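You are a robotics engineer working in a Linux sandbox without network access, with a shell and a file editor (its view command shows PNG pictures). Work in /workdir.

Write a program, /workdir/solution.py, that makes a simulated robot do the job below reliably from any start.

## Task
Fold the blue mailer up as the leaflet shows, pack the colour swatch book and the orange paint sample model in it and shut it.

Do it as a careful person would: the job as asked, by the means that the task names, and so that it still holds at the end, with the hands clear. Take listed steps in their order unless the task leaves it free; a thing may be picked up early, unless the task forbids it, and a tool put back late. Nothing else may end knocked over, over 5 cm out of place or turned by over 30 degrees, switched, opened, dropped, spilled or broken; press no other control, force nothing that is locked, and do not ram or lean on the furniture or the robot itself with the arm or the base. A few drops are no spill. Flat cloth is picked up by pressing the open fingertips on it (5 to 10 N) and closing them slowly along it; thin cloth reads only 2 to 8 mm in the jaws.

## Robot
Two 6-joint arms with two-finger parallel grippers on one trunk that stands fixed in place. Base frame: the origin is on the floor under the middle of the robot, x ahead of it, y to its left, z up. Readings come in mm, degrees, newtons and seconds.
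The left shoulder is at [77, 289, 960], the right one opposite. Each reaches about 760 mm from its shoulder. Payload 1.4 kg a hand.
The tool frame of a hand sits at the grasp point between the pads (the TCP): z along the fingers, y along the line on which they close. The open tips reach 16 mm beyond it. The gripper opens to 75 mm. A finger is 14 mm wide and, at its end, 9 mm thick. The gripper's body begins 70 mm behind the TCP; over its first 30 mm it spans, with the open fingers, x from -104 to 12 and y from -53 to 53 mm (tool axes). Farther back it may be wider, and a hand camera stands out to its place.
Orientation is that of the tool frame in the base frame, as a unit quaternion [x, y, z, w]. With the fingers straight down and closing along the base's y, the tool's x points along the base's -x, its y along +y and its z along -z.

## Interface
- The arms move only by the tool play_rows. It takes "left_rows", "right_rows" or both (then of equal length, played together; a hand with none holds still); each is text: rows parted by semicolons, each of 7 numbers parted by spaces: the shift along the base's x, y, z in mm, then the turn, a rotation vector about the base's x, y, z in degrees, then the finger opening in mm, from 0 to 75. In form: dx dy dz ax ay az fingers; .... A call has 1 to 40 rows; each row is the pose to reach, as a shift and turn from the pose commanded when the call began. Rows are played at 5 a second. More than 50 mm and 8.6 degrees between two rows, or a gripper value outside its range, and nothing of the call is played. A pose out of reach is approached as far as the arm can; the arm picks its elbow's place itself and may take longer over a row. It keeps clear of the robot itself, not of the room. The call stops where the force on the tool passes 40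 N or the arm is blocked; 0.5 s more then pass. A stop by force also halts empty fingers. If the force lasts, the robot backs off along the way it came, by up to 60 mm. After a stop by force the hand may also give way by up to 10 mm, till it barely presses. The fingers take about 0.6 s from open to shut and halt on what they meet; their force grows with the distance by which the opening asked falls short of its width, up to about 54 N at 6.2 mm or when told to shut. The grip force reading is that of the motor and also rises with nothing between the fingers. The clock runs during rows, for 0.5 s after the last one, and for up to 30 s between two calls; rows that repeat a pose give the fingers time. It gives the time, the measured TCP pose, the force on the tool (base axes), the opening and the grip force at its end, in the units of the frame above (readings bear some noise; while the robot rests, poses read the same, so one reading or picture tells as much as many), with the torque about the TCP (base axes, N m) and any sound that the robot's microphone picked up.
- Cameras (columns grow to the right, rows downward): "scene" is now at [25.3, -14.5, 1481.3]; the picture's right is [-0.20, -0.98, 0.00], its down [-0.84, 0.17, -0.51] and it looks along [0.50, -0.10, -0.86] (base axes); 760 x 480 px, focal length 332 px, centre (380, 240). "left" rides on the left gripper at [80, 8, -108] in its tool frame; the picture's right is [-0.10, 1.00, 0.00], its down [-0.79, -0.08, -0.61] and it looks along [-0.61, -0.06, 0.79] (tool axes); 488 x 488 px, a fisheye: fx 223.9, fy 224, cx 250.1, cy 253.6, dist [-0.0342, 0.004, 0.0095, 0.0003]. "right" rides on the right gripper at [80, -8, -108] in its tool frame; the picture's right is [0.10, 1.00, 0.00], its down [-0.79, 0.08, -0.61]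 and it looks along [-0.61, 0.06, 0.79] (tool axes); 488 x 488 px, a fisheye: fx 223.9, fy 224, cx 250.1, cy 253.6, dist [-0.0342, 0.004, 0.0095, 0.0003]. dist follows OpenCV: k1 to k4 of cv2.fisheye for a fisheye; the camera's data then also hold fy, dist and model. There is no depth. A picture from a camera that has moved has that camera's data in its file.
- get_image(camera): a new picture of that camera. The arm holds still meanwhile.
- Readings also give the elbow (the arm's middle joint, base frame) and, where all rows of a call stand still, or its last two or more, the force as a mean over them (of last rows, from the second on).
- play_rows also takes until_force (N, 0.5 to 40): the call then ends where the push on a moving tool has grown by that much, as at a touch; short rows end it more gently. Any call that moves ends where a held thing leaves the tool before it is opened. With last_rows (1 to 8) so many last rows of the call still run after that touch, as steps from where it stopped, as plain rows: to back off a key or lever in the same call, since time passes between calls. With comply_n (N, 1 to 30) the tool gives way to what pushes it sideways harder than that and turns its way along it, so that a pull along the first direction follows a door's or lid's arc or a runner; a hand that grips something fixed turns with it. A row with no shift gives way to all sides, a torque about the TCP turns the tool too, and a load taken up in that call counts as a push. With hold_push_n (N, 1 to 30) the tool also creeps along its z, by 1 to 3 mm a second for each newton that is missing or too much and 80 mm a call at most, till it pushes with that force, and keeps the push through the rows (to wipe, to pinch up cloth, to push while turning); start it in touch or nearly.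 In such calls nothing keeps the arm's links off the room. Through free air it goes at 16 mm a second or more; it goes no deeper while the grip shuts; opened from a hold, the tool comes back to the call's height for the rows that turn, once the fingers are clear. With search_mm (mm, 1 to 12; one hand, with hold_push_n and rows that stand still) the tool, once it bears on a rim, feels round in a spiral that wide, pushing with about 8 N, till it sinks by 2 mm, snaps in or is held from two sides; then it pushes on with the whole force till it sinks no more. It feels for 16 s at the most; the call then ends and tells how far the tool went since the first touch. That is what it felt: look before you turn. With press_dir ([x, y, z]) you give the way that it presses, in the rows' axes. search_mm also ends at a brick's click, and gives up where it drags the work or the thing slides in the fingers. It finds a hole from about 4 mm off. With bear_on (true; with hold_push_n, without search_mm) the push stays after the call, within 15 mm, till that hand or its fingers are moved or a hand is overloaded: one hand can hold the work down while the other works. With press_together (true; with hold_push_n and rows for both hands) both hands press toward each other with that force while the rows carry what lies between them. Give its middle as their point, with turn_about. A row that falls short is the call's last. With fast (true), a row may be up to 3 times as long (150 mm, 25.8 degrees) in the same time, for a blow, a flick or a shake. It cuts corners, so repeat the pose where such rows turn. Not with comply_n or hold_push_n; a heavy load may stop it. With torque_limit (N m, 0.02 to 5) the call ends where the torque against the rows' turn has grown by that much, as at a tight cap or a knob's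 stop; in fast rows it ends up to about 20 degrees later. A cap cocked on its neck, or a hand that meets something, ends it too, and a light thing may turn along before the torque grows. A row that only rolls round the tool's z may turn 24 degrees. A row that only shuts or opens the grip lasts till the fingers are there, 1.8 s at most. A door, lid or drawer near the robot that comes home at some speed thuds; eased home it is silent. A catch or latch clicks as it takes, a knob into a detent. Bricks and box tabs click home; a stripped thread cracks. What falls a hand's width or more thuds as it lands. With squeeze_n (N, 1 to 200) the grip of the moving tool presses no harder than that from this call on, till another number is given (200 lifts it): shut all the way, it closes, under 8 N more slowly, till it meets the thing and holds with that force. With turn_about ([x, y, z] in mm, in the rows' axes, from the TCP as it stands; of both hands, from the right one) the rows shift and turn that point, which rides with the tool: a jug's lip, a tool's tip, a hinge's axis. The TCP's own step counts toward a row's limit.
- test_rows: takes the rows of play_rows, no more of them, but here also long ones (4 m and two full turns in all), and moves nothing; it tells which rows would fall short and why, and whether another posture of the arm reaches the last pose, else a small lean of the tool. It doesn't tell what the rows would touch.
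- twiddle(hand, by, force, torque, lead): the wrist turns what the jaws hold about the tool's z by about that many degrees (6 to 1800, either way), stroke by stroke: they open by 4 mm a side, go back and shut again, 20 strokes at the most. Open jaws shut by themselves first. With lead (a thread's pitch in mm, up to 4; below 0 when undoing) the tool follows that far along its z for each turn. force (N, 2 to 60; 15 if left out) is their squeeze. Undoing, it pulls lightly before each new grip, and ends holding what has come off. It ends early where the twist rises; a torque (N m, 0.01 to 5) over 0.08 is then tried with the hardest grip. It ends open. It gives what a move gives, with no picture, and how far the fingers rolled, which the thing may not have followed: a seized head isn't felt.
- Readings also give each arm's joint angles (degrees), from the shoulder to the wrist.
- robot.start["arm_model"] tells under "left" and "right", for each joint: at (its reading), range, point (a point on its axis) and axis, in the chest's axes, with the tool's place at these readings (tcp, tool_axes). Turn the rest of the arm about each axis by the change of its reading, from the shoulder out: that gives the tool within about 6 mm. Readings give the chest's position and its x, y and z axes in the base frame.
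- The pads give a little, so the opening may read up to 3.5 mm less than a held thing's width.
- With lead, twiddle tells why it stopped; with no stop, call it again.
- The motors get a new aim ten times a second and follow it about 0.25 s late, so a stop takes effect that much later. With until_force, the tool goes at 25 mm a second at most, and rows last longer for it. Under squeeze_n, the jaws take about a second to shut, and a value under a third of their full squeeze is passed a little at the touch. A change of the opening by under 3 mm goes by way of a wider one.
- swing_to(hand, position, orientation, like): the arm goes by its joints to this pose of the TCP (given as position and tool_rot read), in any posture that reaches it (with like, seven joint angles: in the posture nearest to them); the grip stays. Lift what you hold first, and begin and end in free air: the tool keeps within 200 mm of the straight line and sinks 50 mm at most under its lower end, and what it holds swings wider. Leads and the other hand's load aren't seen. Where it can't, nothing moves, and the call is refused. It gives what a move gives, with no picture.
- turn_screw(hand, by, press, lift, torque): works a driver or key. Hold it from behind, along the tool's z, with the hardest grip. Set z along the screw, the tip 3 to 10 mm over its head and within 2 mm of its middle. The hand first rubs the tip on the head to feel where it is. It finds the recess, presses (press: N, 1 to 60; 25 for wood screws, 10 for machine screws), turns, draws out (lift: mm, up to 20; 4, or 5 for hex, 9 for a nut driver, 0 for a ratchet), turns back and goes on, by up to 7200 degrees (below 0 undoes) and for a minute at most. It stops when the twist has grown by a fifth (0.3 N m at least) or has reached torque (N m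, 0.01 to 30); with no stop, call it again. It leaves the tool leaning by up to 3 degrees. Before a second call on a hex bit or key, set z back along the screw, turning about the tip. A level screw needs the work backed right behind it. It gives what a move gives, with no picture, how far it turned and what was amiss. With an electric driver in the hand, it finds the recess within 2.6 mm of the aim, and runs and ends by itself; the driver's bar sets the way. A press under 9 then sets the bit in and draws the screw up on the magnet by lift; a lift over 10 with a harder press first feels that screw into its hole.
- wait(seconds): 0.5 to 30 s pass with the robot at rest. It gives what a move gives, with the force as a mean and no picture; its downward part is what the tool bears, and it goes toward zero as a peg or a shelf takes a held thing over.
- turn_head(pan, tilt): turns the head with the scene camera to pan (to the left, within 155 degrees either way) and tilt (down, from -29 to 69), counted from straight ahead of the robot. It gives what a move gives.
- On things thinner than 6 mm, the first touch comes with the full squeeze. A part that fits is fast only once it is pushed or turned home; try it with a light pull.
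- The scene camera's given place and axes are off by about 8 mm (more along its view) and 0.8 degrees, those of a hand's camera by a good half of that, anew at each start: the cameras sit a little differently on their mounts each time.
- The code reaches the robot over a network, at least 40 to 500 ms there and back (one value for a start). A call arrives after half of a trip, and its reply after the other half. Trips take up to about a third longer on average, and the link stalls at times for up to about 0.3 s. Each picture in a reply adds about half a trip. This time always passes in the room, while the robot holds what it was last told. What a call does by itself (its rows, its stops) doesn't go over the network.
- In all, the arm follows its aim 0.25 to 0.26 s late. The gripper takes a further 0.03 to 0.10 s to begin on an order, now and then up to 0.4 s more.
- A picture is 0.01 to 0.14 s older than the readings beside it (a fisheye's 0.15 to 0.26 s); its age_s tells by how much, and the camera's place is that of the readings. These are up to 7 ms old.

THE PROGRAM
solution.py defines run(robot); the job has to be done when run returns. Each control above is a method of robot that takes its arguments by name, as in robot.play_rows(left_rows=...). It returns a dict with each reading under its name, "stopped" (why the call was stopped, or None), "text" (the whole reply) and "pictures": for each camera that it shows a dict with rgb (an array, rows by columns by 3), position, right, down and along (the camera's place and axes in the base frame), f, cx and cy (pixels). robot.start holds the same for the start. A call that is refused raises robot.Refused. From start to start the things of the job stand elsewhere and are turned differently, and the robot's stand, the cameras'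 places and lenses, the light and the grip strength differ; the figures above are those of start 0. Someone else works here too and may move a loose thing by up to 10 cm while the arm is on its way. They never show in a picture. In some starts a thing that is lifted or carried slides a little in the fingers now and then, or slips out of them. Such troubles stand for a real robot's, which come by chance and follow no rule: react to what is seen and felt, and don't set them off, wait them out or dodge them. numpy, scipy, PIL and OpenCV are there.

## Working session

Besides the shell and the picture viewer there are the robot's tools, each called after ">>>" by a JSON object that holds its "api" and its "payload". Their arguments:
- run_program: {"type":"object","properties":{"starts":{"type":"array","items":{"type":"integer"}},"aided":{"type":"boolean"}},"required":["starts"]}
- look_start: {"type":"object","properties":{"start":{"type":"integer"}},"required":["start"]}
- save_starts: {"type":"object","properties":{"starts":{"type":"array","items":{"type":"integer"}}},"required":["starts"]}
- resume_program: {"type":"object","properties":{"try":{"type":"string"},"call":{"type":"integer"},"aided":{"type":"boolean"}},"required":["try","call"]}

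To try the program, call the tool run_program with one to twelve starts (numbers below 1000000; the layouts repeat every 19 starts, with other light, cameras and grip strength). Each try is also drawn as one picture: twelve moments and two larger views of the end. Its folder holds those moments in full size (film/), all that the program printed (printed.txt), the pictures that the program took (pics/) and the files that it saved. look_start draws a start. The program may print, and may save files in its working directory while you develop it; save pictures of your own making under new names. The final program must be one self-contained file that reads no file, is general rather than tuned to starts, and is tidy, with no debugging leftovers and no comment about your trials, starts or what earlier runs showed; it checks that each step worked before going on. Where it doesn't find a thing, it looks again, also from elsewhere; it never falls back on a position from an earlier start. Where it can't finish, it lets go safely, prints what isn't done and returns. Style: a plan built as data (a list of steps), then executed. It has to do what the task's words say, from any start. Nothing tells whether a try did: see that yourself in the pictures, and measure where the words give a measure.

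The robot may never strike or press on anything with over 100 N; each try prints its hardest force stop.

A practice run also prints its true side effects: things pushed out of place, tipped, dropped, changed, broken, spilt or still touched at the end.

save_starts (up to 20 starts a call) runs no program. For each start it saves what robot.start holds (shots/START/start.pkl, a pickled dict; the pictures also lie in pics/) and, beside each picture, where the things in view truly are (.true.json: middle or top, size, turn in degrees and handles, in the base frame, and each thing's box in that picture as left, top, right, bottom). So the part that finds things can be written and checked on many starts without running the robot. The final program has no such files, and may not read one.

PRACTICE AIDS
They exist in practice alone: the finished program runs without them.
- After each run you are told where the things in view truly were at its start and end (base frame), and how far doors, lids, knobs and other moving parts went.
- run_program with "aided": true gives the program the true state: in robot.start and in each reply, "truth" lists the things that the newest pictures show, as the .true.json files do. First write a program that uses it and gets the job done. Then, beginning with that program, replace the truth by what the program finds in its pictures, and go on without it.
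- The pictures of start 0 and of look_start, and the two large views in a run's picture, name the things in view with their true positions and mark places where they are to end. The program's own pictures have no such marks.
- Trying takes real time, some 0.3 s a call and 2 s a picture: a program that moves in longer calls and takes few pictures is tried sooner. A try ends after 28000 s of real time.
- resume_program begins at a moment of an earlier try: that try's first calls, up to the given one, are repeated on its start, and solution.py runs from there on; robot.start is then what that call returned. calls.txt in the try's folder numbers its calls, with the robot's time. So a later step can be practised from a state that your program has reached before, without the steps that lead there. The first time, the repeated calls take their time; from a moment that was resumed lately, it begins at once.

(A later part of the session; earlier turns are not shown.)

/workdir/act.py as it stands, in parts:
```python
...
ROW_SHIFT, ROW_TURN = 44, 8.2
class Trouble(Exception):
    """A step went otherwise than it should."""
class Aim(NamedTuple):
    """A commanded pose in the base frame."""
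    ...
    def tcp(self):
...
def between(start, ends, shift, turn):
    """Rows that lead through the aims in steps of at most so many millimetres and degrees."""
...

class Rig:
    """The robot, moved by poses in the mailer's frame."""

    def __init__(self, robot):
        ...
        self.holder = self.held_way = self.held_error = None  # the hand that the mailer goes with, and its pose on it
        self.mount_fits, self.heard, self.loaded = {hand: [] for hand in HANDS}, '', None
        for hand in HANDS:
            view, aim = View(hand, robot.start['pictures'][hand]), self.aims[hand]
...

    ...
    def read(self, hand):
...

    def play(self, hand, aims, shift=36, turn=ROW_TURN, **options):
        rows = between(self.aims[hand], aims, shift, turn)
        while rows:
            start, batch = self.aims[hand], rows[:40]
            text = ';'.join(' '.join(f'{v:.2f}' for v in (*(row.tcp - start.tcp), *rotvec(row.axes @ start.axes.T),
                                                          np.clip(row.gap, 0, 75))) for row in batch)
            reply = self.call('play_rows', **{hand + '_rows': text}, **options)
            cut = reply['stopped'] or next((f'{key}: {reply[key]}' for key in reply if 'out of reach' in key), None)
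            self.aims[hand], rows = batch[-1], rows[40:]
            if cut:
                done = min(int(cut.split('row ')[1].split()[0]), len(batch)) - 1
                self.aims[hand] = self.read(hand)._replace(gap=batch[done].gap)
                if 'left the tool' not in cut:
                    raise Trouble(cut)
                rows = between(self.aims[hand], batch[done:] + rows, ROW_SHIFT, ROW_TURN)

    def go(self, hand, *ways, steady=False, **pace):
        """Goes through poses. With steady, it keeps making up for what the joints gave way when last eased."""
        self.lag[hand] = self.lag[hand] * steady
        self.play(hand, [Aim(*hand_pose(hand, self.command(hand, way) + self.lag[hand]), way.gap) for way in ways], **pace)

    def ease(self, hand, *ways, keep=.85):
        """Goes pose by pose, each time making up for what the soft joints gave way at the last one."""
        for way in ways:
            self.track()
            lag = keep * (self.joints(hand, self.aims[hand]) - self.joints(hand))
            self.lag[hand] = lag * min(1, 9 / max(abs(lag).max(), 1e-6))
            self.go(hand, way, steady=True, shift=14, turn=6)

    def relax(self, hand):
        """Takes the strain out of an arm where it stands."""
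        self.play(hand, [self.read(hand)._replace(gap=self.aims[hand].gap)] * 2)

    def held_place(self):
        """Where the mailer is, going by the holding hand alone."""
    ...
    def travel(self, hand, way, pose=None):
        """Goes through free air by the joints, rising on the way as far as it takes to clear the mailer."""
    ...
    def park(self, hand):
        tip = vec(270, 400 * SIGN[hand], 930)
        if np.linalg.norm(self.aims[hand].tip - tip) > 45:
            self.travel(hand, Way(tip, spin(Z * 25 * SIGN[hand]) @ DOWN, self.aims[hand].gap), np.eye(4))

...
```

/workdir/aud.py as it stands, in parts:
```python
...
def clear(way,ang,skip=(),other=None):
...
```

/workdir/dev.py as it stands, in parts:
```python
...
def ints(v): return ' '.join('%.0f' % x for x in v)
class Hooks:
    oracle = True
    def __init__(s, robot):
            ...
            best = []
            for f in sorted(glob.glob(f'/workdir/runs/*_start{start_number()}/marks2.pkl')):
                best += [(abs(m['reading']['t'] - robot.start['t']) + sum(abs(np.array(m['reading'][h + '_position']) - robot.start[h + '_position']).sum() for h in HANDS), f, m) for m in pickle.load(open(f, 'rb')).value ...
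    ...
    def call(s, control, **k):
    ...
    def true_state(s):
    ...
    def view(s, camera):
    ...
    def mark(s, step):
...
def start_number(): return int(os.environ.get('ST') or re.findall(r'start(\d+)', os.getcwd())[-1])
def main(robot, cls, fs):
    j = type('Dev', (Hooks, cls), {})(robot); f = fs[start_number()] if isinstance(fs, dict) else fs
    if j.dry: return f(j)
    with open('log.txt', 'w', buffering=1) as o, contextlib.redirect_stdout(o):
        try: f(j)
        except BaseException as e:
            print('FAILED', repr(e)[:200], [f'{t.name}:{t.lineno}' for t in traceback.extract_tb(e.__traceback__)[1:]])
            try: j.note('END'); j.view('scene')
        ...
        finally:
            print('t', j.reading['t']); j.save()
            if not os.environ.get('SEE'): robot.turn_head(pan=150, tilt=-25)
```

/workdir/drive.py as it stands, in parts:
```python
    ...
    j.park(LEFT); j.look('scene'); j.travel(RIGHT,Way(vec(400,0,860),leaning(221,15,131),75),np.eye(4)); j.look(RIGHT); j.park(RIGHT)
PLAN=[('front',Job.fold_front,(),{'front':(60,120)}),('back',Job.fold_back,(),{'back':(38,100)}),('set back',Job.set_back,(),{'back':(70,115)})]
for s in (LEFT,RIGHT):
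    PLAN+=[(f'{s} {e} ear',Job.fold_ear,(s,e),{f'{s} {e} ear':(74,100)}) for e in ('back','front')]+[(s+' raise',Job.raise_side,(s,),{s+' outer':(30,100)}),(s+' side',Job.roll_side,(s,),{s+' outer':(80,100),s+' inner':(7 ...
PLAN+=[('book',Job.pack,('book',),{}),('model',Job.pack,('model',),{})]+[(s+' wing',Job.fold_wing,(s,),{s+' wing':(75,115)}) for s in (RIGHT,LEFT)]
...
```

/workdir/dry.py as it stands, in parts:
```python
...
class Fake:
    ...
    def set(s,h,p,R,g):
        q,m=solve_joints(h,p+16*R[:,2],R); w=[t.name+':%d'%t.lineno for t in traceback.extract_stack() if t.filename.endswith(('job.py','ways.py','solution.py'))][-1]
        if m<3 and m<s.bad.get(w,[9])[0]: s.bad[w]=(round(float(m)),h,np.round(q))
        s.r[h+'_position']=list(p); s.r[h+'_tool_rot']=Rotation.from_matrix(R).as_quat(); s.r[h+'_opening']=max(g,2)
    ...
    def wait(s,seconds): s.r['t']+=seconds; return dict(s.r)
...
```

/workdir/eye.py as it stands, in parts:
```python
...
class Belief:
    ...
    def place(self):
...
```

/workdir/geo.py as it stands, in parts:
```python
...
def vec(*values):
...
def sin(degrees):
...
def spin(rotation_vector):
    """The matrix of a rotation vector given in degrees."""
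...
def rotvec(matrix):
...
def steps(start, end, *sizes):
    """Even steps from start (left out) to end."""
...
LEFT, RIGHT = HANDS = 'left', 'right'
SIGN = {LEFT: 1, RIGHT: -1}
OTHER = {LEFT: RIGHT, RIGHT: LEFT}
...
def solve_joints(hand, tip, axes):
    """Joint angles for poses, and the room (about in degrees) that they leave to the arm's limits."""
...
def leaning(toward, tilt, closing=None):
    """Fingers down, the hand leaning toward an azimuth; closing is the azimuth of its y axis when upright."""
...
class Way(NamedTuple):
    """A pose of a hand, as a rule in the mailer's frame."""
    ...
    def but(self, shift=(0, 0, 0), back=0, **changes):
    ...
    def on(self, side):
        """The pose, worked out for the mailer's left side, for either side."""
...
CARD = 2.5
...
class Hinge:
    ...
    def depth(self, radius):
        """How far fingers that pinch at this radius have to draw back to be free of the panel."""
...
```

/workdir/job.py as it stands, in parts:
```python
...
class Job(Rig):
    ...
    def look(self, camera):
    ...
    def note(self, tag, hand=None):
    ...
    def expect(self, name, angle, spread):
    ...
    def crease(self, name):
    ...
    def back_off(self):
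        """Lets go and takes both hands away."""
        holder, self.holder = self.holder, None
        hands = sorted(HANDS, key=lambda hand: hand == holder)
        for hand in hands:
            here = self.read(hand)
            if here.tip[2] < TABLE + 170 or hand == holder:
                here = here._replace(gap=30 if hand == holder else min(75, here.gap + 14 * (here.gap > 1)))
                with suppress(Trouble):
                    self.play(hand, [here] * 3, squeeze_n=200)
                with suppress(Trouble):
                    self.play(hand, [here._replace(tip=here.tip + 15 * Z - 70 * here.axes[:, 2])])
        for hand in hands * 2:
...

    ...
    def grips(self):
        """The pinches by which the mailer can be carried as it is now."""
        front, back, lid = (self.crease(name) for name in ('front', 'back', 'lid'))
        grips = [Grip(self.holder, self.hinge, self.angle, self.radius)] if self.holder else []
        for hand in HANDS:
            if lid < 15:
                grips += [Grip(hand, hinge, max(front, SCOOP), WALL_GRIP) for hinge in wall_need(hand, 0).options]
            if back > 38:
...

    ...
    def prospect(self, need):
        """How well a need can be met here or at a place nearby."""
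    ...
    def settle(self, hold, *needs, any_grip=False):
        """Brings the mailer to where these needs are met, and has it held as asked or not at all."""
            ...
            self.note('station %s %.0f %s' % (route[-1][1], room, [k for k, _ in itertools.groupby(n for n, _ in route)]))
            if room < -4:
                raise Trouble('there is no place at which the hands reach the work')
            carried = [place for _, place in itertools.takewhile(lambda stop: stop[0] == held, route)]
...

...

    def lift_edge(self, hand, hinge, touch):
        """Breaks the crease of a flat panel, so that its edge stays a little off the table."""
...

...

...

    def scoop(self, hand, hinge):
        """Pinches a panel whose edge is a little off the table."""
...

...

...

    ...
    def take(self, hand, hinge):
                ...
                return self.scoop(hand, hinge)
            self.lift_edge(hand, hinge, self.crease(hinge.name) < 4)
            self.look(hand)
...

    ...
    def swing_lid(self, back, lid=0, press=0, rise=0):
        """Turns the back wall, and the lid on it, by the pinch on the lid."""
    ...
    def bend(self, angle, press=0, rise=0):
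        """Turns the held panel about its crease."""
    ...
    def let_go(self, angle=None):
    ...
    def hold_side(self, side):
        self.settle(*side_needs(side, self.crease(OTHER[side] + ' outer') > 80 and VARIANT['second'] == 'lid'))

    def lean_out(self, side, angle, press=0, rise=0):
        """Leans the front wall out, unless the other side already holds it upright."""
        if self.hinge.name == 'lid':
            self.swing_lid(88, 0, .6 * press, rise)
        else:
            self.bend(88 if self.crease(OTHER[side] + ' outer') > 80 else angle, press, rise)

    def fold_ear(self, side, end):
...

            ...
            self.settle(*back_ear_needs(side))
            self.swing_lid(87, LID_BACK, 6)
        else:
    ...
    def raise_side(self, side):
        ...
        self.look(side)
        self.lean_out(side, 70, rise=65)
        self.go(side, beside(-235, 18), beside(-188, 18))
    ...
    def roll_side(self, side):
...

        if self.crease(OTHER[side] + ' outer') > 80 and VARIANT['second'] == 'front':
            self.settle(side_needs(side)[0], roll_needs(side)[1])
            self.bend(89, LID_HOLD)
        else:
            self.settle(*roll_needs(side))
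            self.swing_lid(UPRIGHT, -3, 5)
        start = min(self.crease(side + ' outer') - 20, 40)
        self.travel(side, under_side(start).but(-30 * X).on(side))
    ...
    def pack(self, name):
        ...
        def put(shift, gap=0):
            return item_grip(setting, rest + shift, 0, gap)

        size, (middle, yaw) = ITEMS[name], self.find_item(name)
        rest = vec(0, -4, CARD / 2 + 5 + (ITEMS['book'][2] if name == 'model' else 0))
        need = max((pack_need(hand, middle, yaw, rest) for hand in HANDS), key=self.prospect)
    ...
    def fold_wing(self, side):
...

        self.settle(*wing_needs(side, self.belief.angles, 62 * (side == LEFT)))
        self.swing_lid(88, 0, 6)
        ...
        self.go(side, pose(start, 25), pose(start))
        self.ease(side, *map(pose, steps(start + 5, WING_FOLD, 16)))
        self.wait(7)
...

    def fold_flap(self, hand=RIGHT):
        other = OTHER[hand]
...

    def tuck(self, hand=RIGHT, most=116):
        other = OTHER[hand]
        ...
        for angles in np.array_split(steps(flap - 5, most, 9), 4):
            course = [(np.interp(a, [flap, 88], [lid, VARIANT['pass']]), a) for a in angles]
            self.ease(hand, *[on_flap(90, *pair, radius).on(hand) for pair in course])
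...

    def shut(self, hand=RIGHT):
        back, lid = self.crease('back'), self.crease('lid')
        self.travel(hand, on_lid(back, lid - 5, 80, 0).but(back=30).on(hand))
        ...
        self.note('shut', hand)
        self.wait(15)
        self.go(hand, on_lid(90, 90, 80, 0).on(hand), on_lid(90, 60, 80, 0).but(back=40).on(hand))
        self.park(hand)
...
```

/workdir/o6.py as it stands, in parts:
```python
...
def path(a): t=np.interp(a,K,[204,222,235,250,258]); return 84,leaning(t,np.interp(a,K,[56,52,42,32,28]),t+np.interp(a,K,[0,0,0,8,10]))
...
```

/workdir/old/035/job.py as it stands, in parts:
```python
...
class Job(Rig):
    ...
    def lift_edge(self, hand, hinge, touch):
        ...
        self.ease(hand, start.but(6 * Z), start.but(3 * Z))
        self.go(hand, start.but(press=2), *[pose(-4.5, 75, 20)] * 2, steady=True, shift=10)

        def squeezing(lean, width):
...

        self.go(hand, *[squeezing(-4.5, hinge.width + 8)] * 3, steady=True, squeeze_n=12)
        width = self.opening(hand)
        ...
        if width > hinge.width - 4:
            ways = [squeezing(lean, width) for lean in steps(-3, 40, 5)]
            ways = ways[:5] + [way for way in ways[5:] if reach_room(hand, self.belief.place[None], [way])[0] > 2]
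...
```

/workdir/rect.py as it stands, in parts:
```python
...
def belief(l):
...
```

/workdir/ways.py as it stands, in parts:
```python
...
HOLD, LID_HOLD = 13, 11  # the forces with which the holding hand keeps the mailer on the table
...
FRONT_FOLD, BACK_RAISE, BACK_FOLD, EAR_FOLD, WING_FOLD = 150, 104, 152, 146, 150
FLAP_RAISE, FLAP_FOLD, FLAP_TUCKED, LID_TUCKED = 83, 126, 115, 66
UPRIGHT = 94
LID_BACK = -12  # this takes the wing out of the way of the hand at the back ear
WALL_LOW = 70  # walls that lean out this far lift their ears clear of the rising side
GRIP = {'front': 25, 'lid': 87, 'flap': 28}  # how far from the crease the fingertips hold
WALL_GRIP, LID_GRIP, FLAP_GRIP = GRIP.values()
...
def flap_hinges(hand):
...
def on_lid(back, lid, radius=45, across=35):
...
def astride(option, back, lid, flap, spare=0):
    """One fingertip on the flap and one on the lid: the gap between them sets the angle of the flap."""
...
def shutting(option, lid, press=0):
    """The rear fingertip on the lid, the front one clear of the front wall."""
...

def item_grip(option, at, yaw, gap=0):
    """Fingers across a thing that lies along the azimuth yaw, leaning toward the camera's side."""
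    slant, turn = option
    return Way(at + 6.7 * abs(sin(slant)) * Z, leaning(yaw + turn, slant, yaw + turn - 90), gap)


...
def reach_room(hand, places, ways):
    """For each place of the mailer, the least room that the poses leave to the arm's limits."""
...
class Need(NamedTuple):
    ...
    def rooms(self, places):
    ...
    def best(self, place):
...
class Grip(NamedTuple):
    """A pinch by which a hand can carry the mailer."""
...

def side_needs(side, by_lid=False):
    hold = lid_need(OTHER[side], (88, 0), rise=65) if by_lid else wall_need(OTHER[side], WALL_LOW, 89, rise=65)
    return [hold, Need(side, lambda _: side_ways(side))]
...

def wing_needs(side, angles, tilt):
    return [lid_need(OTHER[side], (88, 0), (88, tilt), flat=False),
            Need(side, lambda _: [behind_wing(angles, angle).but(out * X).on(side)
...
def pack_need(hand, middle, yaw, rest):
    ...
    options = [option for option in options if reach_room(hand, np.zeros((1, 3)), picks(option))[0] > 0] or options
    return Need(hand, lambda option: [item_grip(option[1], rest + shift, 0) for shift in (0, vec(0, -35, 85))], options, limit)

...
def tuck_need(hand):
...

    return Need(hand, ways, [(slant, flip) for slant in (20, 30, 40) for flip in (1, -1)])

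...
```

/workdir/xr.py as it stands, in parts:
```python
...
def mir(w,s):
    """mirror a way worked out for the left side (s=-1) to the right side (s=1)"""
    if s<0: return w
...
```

```bash
cd /workdir; python3 - <<'E'
s=open('ways.py').read()
s=s.replace("""for slant in (20, 30, 40) for flip in (1, -1)])""","""for slant in (20, 30, 40) for flip in (1, -1)],
                lambda option, places: np.full(len(places), 25 - option[0] / 4))""")
s=s.replace('''def item_grip(option, at, yaw, gap=0):
    """Fingers across a thing that lies along the azimuth yaw, leaning toward the camera's side."""
    slant, turn = option
    return Way(at + 6.7 * abs(sin(slant)) * Z, leaning(yaw + turn, slant, yaw + turn - 90), gap)
''','''def item_grip(option, at, yaw, gap=0, roll=0):
    """Fingers across a thing that lies along the azimuth yaw, leaning toward the camera's side."""
    slant, turn = option
    return Way(at + 6.7 * abs(sin(slant)) * Z, spin(roll * X) @ leaning(yaw + turn, slant, yaw + turn - 90), gap)
''')
s=s.replace("[item_grip(option[1], rest + shift, 0) for shift","[item_grip(option[1], rest + shift, 0, 0, OFF_LID) for shift")
s=s.replace("UPRIGHT = 94\n","UPRIGHT = 94\nOFF_LID = 6  # a hand in the mailer leans this far from the lid\n")
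s=s.replace("""def side_needs(side, by_lid=False):
    hold = lid_need(OTHER[side], (88, 0), rise=65) if by_lid else""","""def side_needs(side, second):
    hold = lid_need(OTHER[side], (88, 0), rise=70) if second else""")
s=s.replace("""def wing_needs(side, angles, tilt):
    return [lid_need(OTHER[side], (88, 0), (88, tilt), flat=False),""","""def wing_needs(side, angles):
    return [lid_need(OTHER[side], (88, 0), flat=False),""")
open('ways.py','w').write(s)

s=open('act.py').read()
s=s.replace('''class Rig:
''','''def within_reach(hand, aim):
    """The aim, leaned and shifted as little as it takes for the arm to reach it."""
    probes = np.r_[np.zeros((1, 6)), np.eye(6)]
    for _ in range(14):
        room = solve_joints(hand, aim.tip + probes[:, :3], spin(probes[:, 3:]) @ aim.axes)[1]
        if room[0] >= 1:
            return aim
        slope = room[1:] - room[0]
        change = np.clip(slope * (1.3 - room[0]) / (slope @ slope + 1e-6), -4, 4)
        aim = Aim(aim.tip + change[:3], spin(change[3:]) @ aim.axes, aim.gap)
    raise Trouble(f'a pose is out of the {hand} arm\\'s reach')


class Rig:
''')
s=s.replace("self.mount_fits, self.heard, self.loaded = {hand: [] for hand in HANDS}, '', None","self.mount_fits, self.heard, self.loaded = {hand: [] for hand in HANDS}, '', None\n        self.adrift = set()  # the hands whose commanded pose is known only roughly")
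s=s.replace("if room < -4:\n            raise Trouble(f'a pose","if room < -14:\n            raise Trouble(f'a pose")
a=s.index("    def play(self"); b=s.index("    def go(self")
s=s[:a]+'''    def play(self, hand, aims, shift=36, turn=ROW_TURN, **options):
        rows = [within_reach(hand, row) for row in between(self.aims[hand], aims, shift, turn)]
        while rows:
            start, rows = self.aims[hand], between(self.aims[hand], rows, ROW_SHIFT + .1, ROW_TURN + .1)
            text = ';'.join(' '.join(f'{v:.2f}' for v in (*(row.tcp - start.tcp), *rotvec(row.axes @ start.axes.T),
                                                          np.clip(row.gap, 0, 75))) for row in rows[:40])
            reply = self.call('play_rows', **{hand + '_rows': text}, **options)
            short = next((reply[key] for key in reply if 'out of reach' in key), None)
            cut = reply['stopped'] or short
            last = min(int(cut.split('row ')[1].split()[0]) if cut else 40, len(rows), 40) - 1
            if reply['stopped']:
                self.aims[hand], rows = self.read(hand)._replace(gap=rows[last].gap), rows[last:]
                self.adrift.discard(hand)
                if 'left the tool' not in cut:
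                    raise Trouble(cut)
            elif short:
                self.aims[hand] = self.read(hand)._replace(gap=rows[last].gap)
                self.adrift.add(hand)
                raise Trouble(f'the {hand} arm fell short in {short}')
            else:
                self.aims[hand], rows = rows[last], rows[last + 1:]

    def regain(self, hand):
        """Makes sure of the commanded pose, by commanding outright the one that the hand has."""
        if hand in self.adrift:
            self.aims[hand] = self.read(hand)._replace(gap=self.aims[hand].gap)
            self.call('swing_to', hand=hand, position=self.aims[hand].tcp.tolist(),
                      orientation=Rotation.from_matrix(self.aims[hand].axes).as_quat().tolist())
            self.adrift.discard(hand)

'''+s[b:]
s=s.replace('''    def relax(self, hand):
        """Takes the strain out of an arm where it stands."""
        self.play(hand, [self.read(hand)._replace(gap=self.aims[hand].gap)] * 2)

''','')
s=s.replace('''        tip = vec(270, 400 * SIGN[hand], 930)
''','''        tip = vec(270, 400 * SIGN[hand], 930)
        self.regain(hand)
''')
open('act.py','w').write(s)

s=open('job.py').read(); o=open('old/035/job.py').read()
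old=o[o.index("    def lift_edge"):o.index("    def scoop")]
old=old.replace("def lift_edge(self, hand, hinge, touch):","def lift_edge(self, hand, hinge, touch, first):").replace("pose(-4.5, 75, 20)","pose(first, 75, 20)").replace("squeezing(-4.5, hinge.width + 8)","squeezing(first, hinge.width + 8)").replace("steps(-3, 40, 5)","steps(first + 1.5, 40, 5)")
s=s[:s.index("    def lift_edge")]+old+s[s.index("    def scoop"):]
s=s.replace("self.lift_edge(hand, hinge, self.crease(hinge.name) < 4)","flat = self.crease(hinge.name) < 4\n            self.lift_edge(hand, hinge, flat, VARIANT['lean'][attempt] if flat else -4.5)")
s=s.replace('''        holder, self.holder = self.holder, None
        hands = sorted(HANDS, key=lambda hand: hand == holder)
        for hand in hands:
            here = self.read(hand)
''','''        holder, self.holder = self.holder, None
        hands = sorted(HANDS, key=lambda hand: hand == holder)
        for hand in hands:
            with suppress(Trouble):
                self.regain(hand)
            here, way_out = self.read(hand), self.hinge.depth(self.radius) + 24 if hand == holder else 70
''').replace("here.tip + 15 * Z - 70 * here.axes[:, 2]","here.tip + 10 * Z - way_out * here.axes[:, 2]")
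s=s.replace('''            if lid < 15:
                grips +=''','''            if min(self.crease(side + ' wing') for side in HANDS) > 50:
                grips += [Grip(hand, hinge, self.crease('flap'), FLAP_GRIP) for hinge in flap_hinges(hand)]
                continue
            if min(self.crease(side + ' outer') for side in HANDS) < 80:
                grips +=''')
s=s.replace("front, back, lid = (self.crease(name) for name in ('front', 'back', 'lid'))\n        grips = [Grip","front, back, lid = (self.crease(name) for name in ('front', 'back', 'lid'))\n        grips = [Grip")
s=s.replace('''        self.settle(*side_needs(side, self.crease(OTHER[side] + ' outer') > 80 and VARIANT['second'] == 'lid'))''','''        self.settle(*side_needs(side, self.crease(OTHER[side] + ' outer') > 80))''')
s=s.replace('''            self.swing_lid(88, 0, .6 * press, rise)
        else:
            self.bend(88 if self.crease(OTHER[side] + ' outer') > 80 else angle, press, rise)''','''            self.swing_lid(88, 0, .6 * press, rise)
        else:
            self.bend(angle, press, rise)''')
s=s.replace("self.swing_lid(87, LID_BACK, 6)","self.swing_lid(87, LID_BACK * (self.crease(OTHER[side] + ' outer') < 80), 6)")
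s=s.replace("self.lean_out(side, 70, rise=65)","self.lean_out(side, 70, rise=70)")
s=s.replace('''        if self.crease(OTHER[side] + ' outer') > 80 and VARIANT['second'] == 'front':
            self.settle(side_needs(side)[0], roll_needs(side)[1])
            self.bend(89, LID_HOLD)
        else:
            self.settle(*roll_needs(side))
            self.swing_lid(UPRIGHT, -3, 5)
''','''        self.settle(*roll_needs(side))
        self.swing_lid(UPRIGHT, -3, 5)
''')
s=s.replace("return item_grip(setting, rest + shift, 0, gap)","return item_grip(setting, rest + shift, 0, gap, OFF_LID)").replace("rest = vec(0, -4, CARD / 2 + 5 +","rest = vec(0, -6, CARD / 2 + 6 +")
s=s.replace("wing_needs(side, self.belief.angles, 62 * (side == LEFT))","wing_needs(side, self.belief.angles)").replace("steps(start + 5, WING_FOLD, 16)","steps(start + 5, VARIANT['wing'], 16)")
a=s.index("    def fold_flap"); b=s.index("    def tuck(")
s=s[:a]+'''    def fold_flap(self):
        """Breaks the flap's crease; the hand that has the best reach for it also tucks it in."""
        hand = max(HANDS, key=lambda hand: min(self.prospect(flap_need(hand)), self.prospect(tuck_need(hand))))
        self.settle(flap_need(hand), tuck_need(hand))
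        self.park(OTHER[hand])
        self.bend(5, 4)
        self.bend(FLAP_RAISE, 5)
        self.wait(4)
        self.note('flap held', hand)
        self.let_go(55)
        self.look(hand)

    def tuck(self):
        """Pinches the ridge of lid and flap, so that the flap passes inside the front wall, and pushes the lid shut."""
        def pose(lid, flap, spare=0):
            return astride(option, back, lid, flap, spare).on(hand)

        need = max(map(tuck_need, HANDS), key=lambda need: need.rooms(self.belief.place[None]).max())
        hand, option = need.hand, need.best(self.belief.place)
        back, lid, flap = map(self.crease, ('back', 'lid', 'flap'))
        self.park(OTHER[hand])
        self.travel(hand, pose(lid, flap - 10, 25).but(35 * Z))
        self.look(hand)
        back, lid, flap = map(self.crease, ('back', 'lid', 'flap'))
        lid = min(lid + 2, 44)
        self.go(hand, pose(lid, flap - 12, 25).but(12 * Z))
        for angle in steps(flap - 12, FLAP_FOLD, 12):
            self.ease(hand, pose(lid, angle, np.interp(angle, [70, 112], [20, 0])))
            self.note('  fold %.0f' % angle, hand)
        self.wait(4)
        self.expect('flap', FLAP_FOLD, 8)
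        self.look(hand)
        self.note('flap over', hand)
        for angle in steps(lid, LID_TUCKED, 8):
            self.ease(hand, pose(angle, VARIANT['tucked']))
            self.note('  arc %.0f' % angle, hand)
        self.go(hand, shutting(option, LID_TUCKED + 4).on(hand), steady=True, shift=14, turn=4)
        for angle in steps(LID_TUCKED + 4, 90, 7):
            self.ease(hand, shutting(option, angle).on(hand))
            self.note('  down %.0f' % angle, hand)
        self.go(hand, *[shutting(option, 91, 8).on(hand)] * 2)
        self.note('shut', hand)
        self.wait(15)
        self.go(hand, shutting(option, 91).on(hand), shutting(option, 80).on(hand), shutting(option, 70).but(60 * Z).on(hand), shift=14)
        self.note('off', hand)
        self.park(hand)
        self.expect('lid', 85, 10)
        self.expect('flap', 88, 15)
        self.look('scene')

'''+s[b:].replace("def tuck(self, hand=RIGHT, most=116):","def tuck2(self, hand=RIGHT, most=116):").replace("VARIANT['pass']","46").replace("self.wait(15)\n        self.go(hand, on_lid(90, 90","self.wait(30); self.wait(30)\n        self.go(hand, on_lid(90, 90").replace("def shut(self, hand=RIGHT):\n","def shut(self):\n        hand = max(HANDS, key=lambda h: reach_room(h, self.belief.place[None], [on_lid(90, 60, 80, 0).on(h)]))\n")
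open('job.py','w').write(s)
E
cat > solution.py <<'E'
import sys; sys.path.insert(0,'/workdir')
from dev import *
def survey(j):
    j.park(LEFT); j.look('scene'); j.travel(RIGHT,Way(vec(400,0,860),leaning(221,15,131),75),np.eye(4)); j.look(RIGHT); j.park(RIGHT)
PLAN=[('front',Job.fold_front,(),{'front':(60,120)}),('back',Job.fold_back,(),{'back':(38,100)}),('set back',Job.set_back,(),{'back':(70,115)})]
for s in (LEFT,RIGHT):
    PLAN+=[(f'{s} {e} ear',Job.fold_ear,(s,e),{f'{s} {e} ear':(72 if s==LEFT else 76,100)}) for e in ('back','front')]+[(s+' raise',Job.raise_side,(s,),{s+' outer':(27,100)}),(s+' side',Job.roll_side,(s,),{s+' outer':(80,100),s+' inner':(75,105)})]
PLAN+=[('book',Job.pack,('book',),{}),('model',Job.pack,('model',),{})]+[(s+' wing',Job.fold_wing,(s,),{s+' wing':(75,115)}) for s in (RIGHT,LEFT)]
PLAN+=[('flap',Job.fold_flap,(),{'flap':(38,130)}),('tuck',Job.tuck,(),{'flap':(84,130),'lid':(60,100)}),('shut',Job.shut,(),{})]
LAST='shut'
def whole(j):
    n=start_number(); VARIANT.update({'lean':(-2.5,-4.5,-1,-3.5) if n%2 else (-3.5,-2,-4.5,-1),'wing':150 if n%3 else 142,'tucked':115 if n%2 else 120})
    plan=PLAN; names=[p[0] for p in plan]
    if j.resumed: j.look('scene'); j.note('RESUMED')
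    else: survey(j)
    for name,f,args,want in plan[names.index(j.resumed or 'front'):names.index(LAST)+1]:
        j.mark(name)
        for k in range(2):
            try: f(j,*args)
            except Trouble as e:
                if j.dry: raise
                print('TROUBLE',name,str(e)[:90],[f'{t.name}:{t.lineno}' for t in traceback.extract_tb(e.__traceback__)[1:3]]); j.view('scene'); j.back_off(); j.look('scene'); j.note('AFTER')
                if not want: continue
            if j.dry: break
            if name in('tuck','shut'): j.wait(10)
            j.look('scene'); a=j.true_state()[1]; j.note(name.upper() if name in('right side','tuck','shut') else '== '+name)
            if all(lo<=a[n]<=hi for n,(lo,hi) in want.items()): break
        else:
            if 'wing' not in name and 'ear' not in name: raise Trouble('gave up '+name)
    j.mark((names+['end'])[names.index(LAST)+1])
    if j.holder: j.park(j.let_go())
    j.wait(30); j.view('scene') if not j.dry else 0; j.note('END')
def run(robot): main(robot,Job,whole)
E
python3 - <<'E'
s=open('/workdir/dev.py').read()
s=s.replace("class Hooks:","""import act
_wr=act.within_reach; NUDGED={}
def wr(hand,aim):
    out=_wr(hand,aim); d=np.linalg.norm(rotvec(out.axes@aim.axes.T))+np.linalg.norm(out.tip-aim.tip)
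    if d>3:
        w=[t.name+':%d'%t.lineno for t in traceback.extract_stack() if t.filename.endswith('job.py')][-2:]; k=' '.join(w); NUDGED[k]=max(NUDGED.get(k,0),round(d))
    return out
act.within_reach=wr
class Hooks:""")
s=s.replace("    if j.dry: return f(j)\n","    NUDGED.clear()\n    if j.dry: f(j); return print('  nudged',NUDGED) if NUDGED else None\n").replace("print('t', j.reading['t']);","print('t', j.reading['t'], NUDGED);")
open('/workdir/dev.py','w').write(s)
s=open('/workdir/dry.py').read().replace("if m<3 and","if m<.5 and"); open('/workdir/dry.py','w').write(s)
E
(V=1 timeout 280 python3 dry.py 61 19 > v/a.txt 2>&1 & V=1 timeout 280 python3 dry.py 24 29 > v/b.txt 2>&1; wait); cat v/a.txt v/b.txt | cut -c1-200
```

```text
  station [452. 178. -16.] 22 [np.int32(0)]
  station [436.9 177.9 244. ] 16 [np.int32(0), None, np.int64(2)]
  station [ 436.9  177.9 -116. ] 35 [None, np.int64(12)]
  station [ 541.9  177.8 -116. ] 19 [np.int32(0)]
  station [421.8 177.8 -96. ] 15 [np.int32(0)]
  station [421.7 162.8 -85.9] 16 [np.int32(0), None, np.int32(9)]
  station [421.6 162.8 -85.9] 16 [np.int32(0)]
  station [421.6 162.9 -85.9] 18 [np.int32(0), None, np.int64(14)]
  station [421.5 132.9 -75.9] 16 [np.int32(0), None, np.int64(5)]
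  station [421.4 132.8 -75.5] 22 [np.int32(0), None]
  station [421.4 132.8 -75.5] 22 [None]
  station [421.4 132.8 274.5] 15 [None, np.int32(0)]
  station [421.4 132.8 274.5] 15 [np.int32(0)]
  station [376.4 117.8 -85.4] 21 [np.int32(0), None, np.int64(6)]
  station [406.5 117.7 234.7] 15 [np.int32(0), None, np.int64(3)]
61 dry 357 calls 919 s
  station [427.9  72.  247. ] 18 [np.int32(0), None, np.int64(2)]
  station [ 427.9   72.1 -112.9] 30 [None, np.int64(12)]
  station [ 533.  102. -113.] 15 [np.int32(0)]
  station [443. 102. -93.] 19 [np.int32(0)]
  station [428.1 101.9 -93.1] 15 [np.int32(0), None, np.int64(9)]
  station [428.4 101.8 -93.2] 17 [np.int32(0), None, np.int64(13)]
  station [413.5 101.8 -73.2] 19 [np.int32(0), None, np.int32(4)]
  station [413.5 101.8 -73.3] 19 [np.int32(0)]
  station [413.1 101.8 -73.3] 22 [np.int32(0), None]
  station [413.1 101.8 -73.3] 18 [None]
  station [413.1 101.8 276.7] 15 [None, np.int32(0)]
  station [413.  101.8 276.7] 15 [np.int32(0)]
  station [397.9 101.7 -83.3] 16 [np.int32(0), None, np.int64(6)]
  station [412.9 101.7 236.7] 15 [np.int32(0), None, np.int64(3)]
19 dry 357 calls 926 s
  station [413. 227. 164.] 16 [np.int32(0)]
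  station [412.9 227.  214. ] 18 [np.int32(0), None, np.int64(2)]
  station [ 412.8  226.9 -146. ] 19 [None, np.int64(10)]
  station [ 472.8   92.  -136. ] 16 [np.int32(0)]
  station [ 382.9   92.  -106.1] 15 [np.int32(0)]
  station [397.8  92.1 -96.1] 17 [np.int32(0), None, np.int32(9)]
  station [397.8  92.1 -96.1] 17 [np.int32(0)]
  station [397.8  92.1 -96.2] 19 [np.int32(0), None, np.int64(13)]
  station [397.7  92.1 -76.2] 17 [np.int32(0), None, np.int64(4)]
  station [397.5  92.1 -76.3] 37 [np.int32(0), None]
  station [397.5  92.1 -76.3] 36 [None]
  station [397.5  92.1 273.7] 25 [None, np.int32(0)]
  station [397.4  92.1 273.7] 25 [np.int32(0)]
  station [382.4  92.1 -86.4] 23 [np.int32(0), None, np.int64(6)]
  station [427.3  92.1 243.5] 15 [np.int32(0), None, np.int64(3)]
24 dry 354 calls 900 s
  station [439. 204. 195.] 16 [np.int32(0)]
  station [ 424.   203.9 -144.9] 24 [np.int32(0), None, np.int64(2)]
  station [ 424.   203.9 -144.8] 21 [None, np.int64(10)]
  station [ 484.    98.9 -134.9] 18 [np.int32(0)]
  station [ 349.    98.8 -114.9] 17 [np.int32(0)]
  station [424.1 143.7 -84.9] 15 [np.int32(0), None, np.int32(9)]
  station [424.1 143.6 -84.8] 15 [np.int32(0)]
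  station [424.1 143.6 -84.8] 20 [np.int32(0), None, np.int64(14)]
  station [424.1 143.6 -74.7] 16 [np.int32(0), None, np.int64(5)]
  station [423.7 143.4 -74.7] 15 [np.int32(0), None]
  station [423.6 143.4 -74.7] 17 [None]
  station [408.6 143.4 275.3] 17 [None, np.int32(0)]
  station [408.6 143.3 275.3] 18 [np.int32(0)]
  station [363.5 128.3 -84.7] 17 [np.int32(0), None, np.int64(6)]
  station [408.3 128.2 235.3] 15 [np.int32(0), None, np.int64(3)]
29 dry 357 calls 914 s
```

```bash
cd /workdir; sed -i '/self.bend(5, 4)/d; s/lid = min(lid + 2, 44)/lid = min(lid + 2, 50)/' job.py; python3 -c "import solution"
```

```text
(no output)
```

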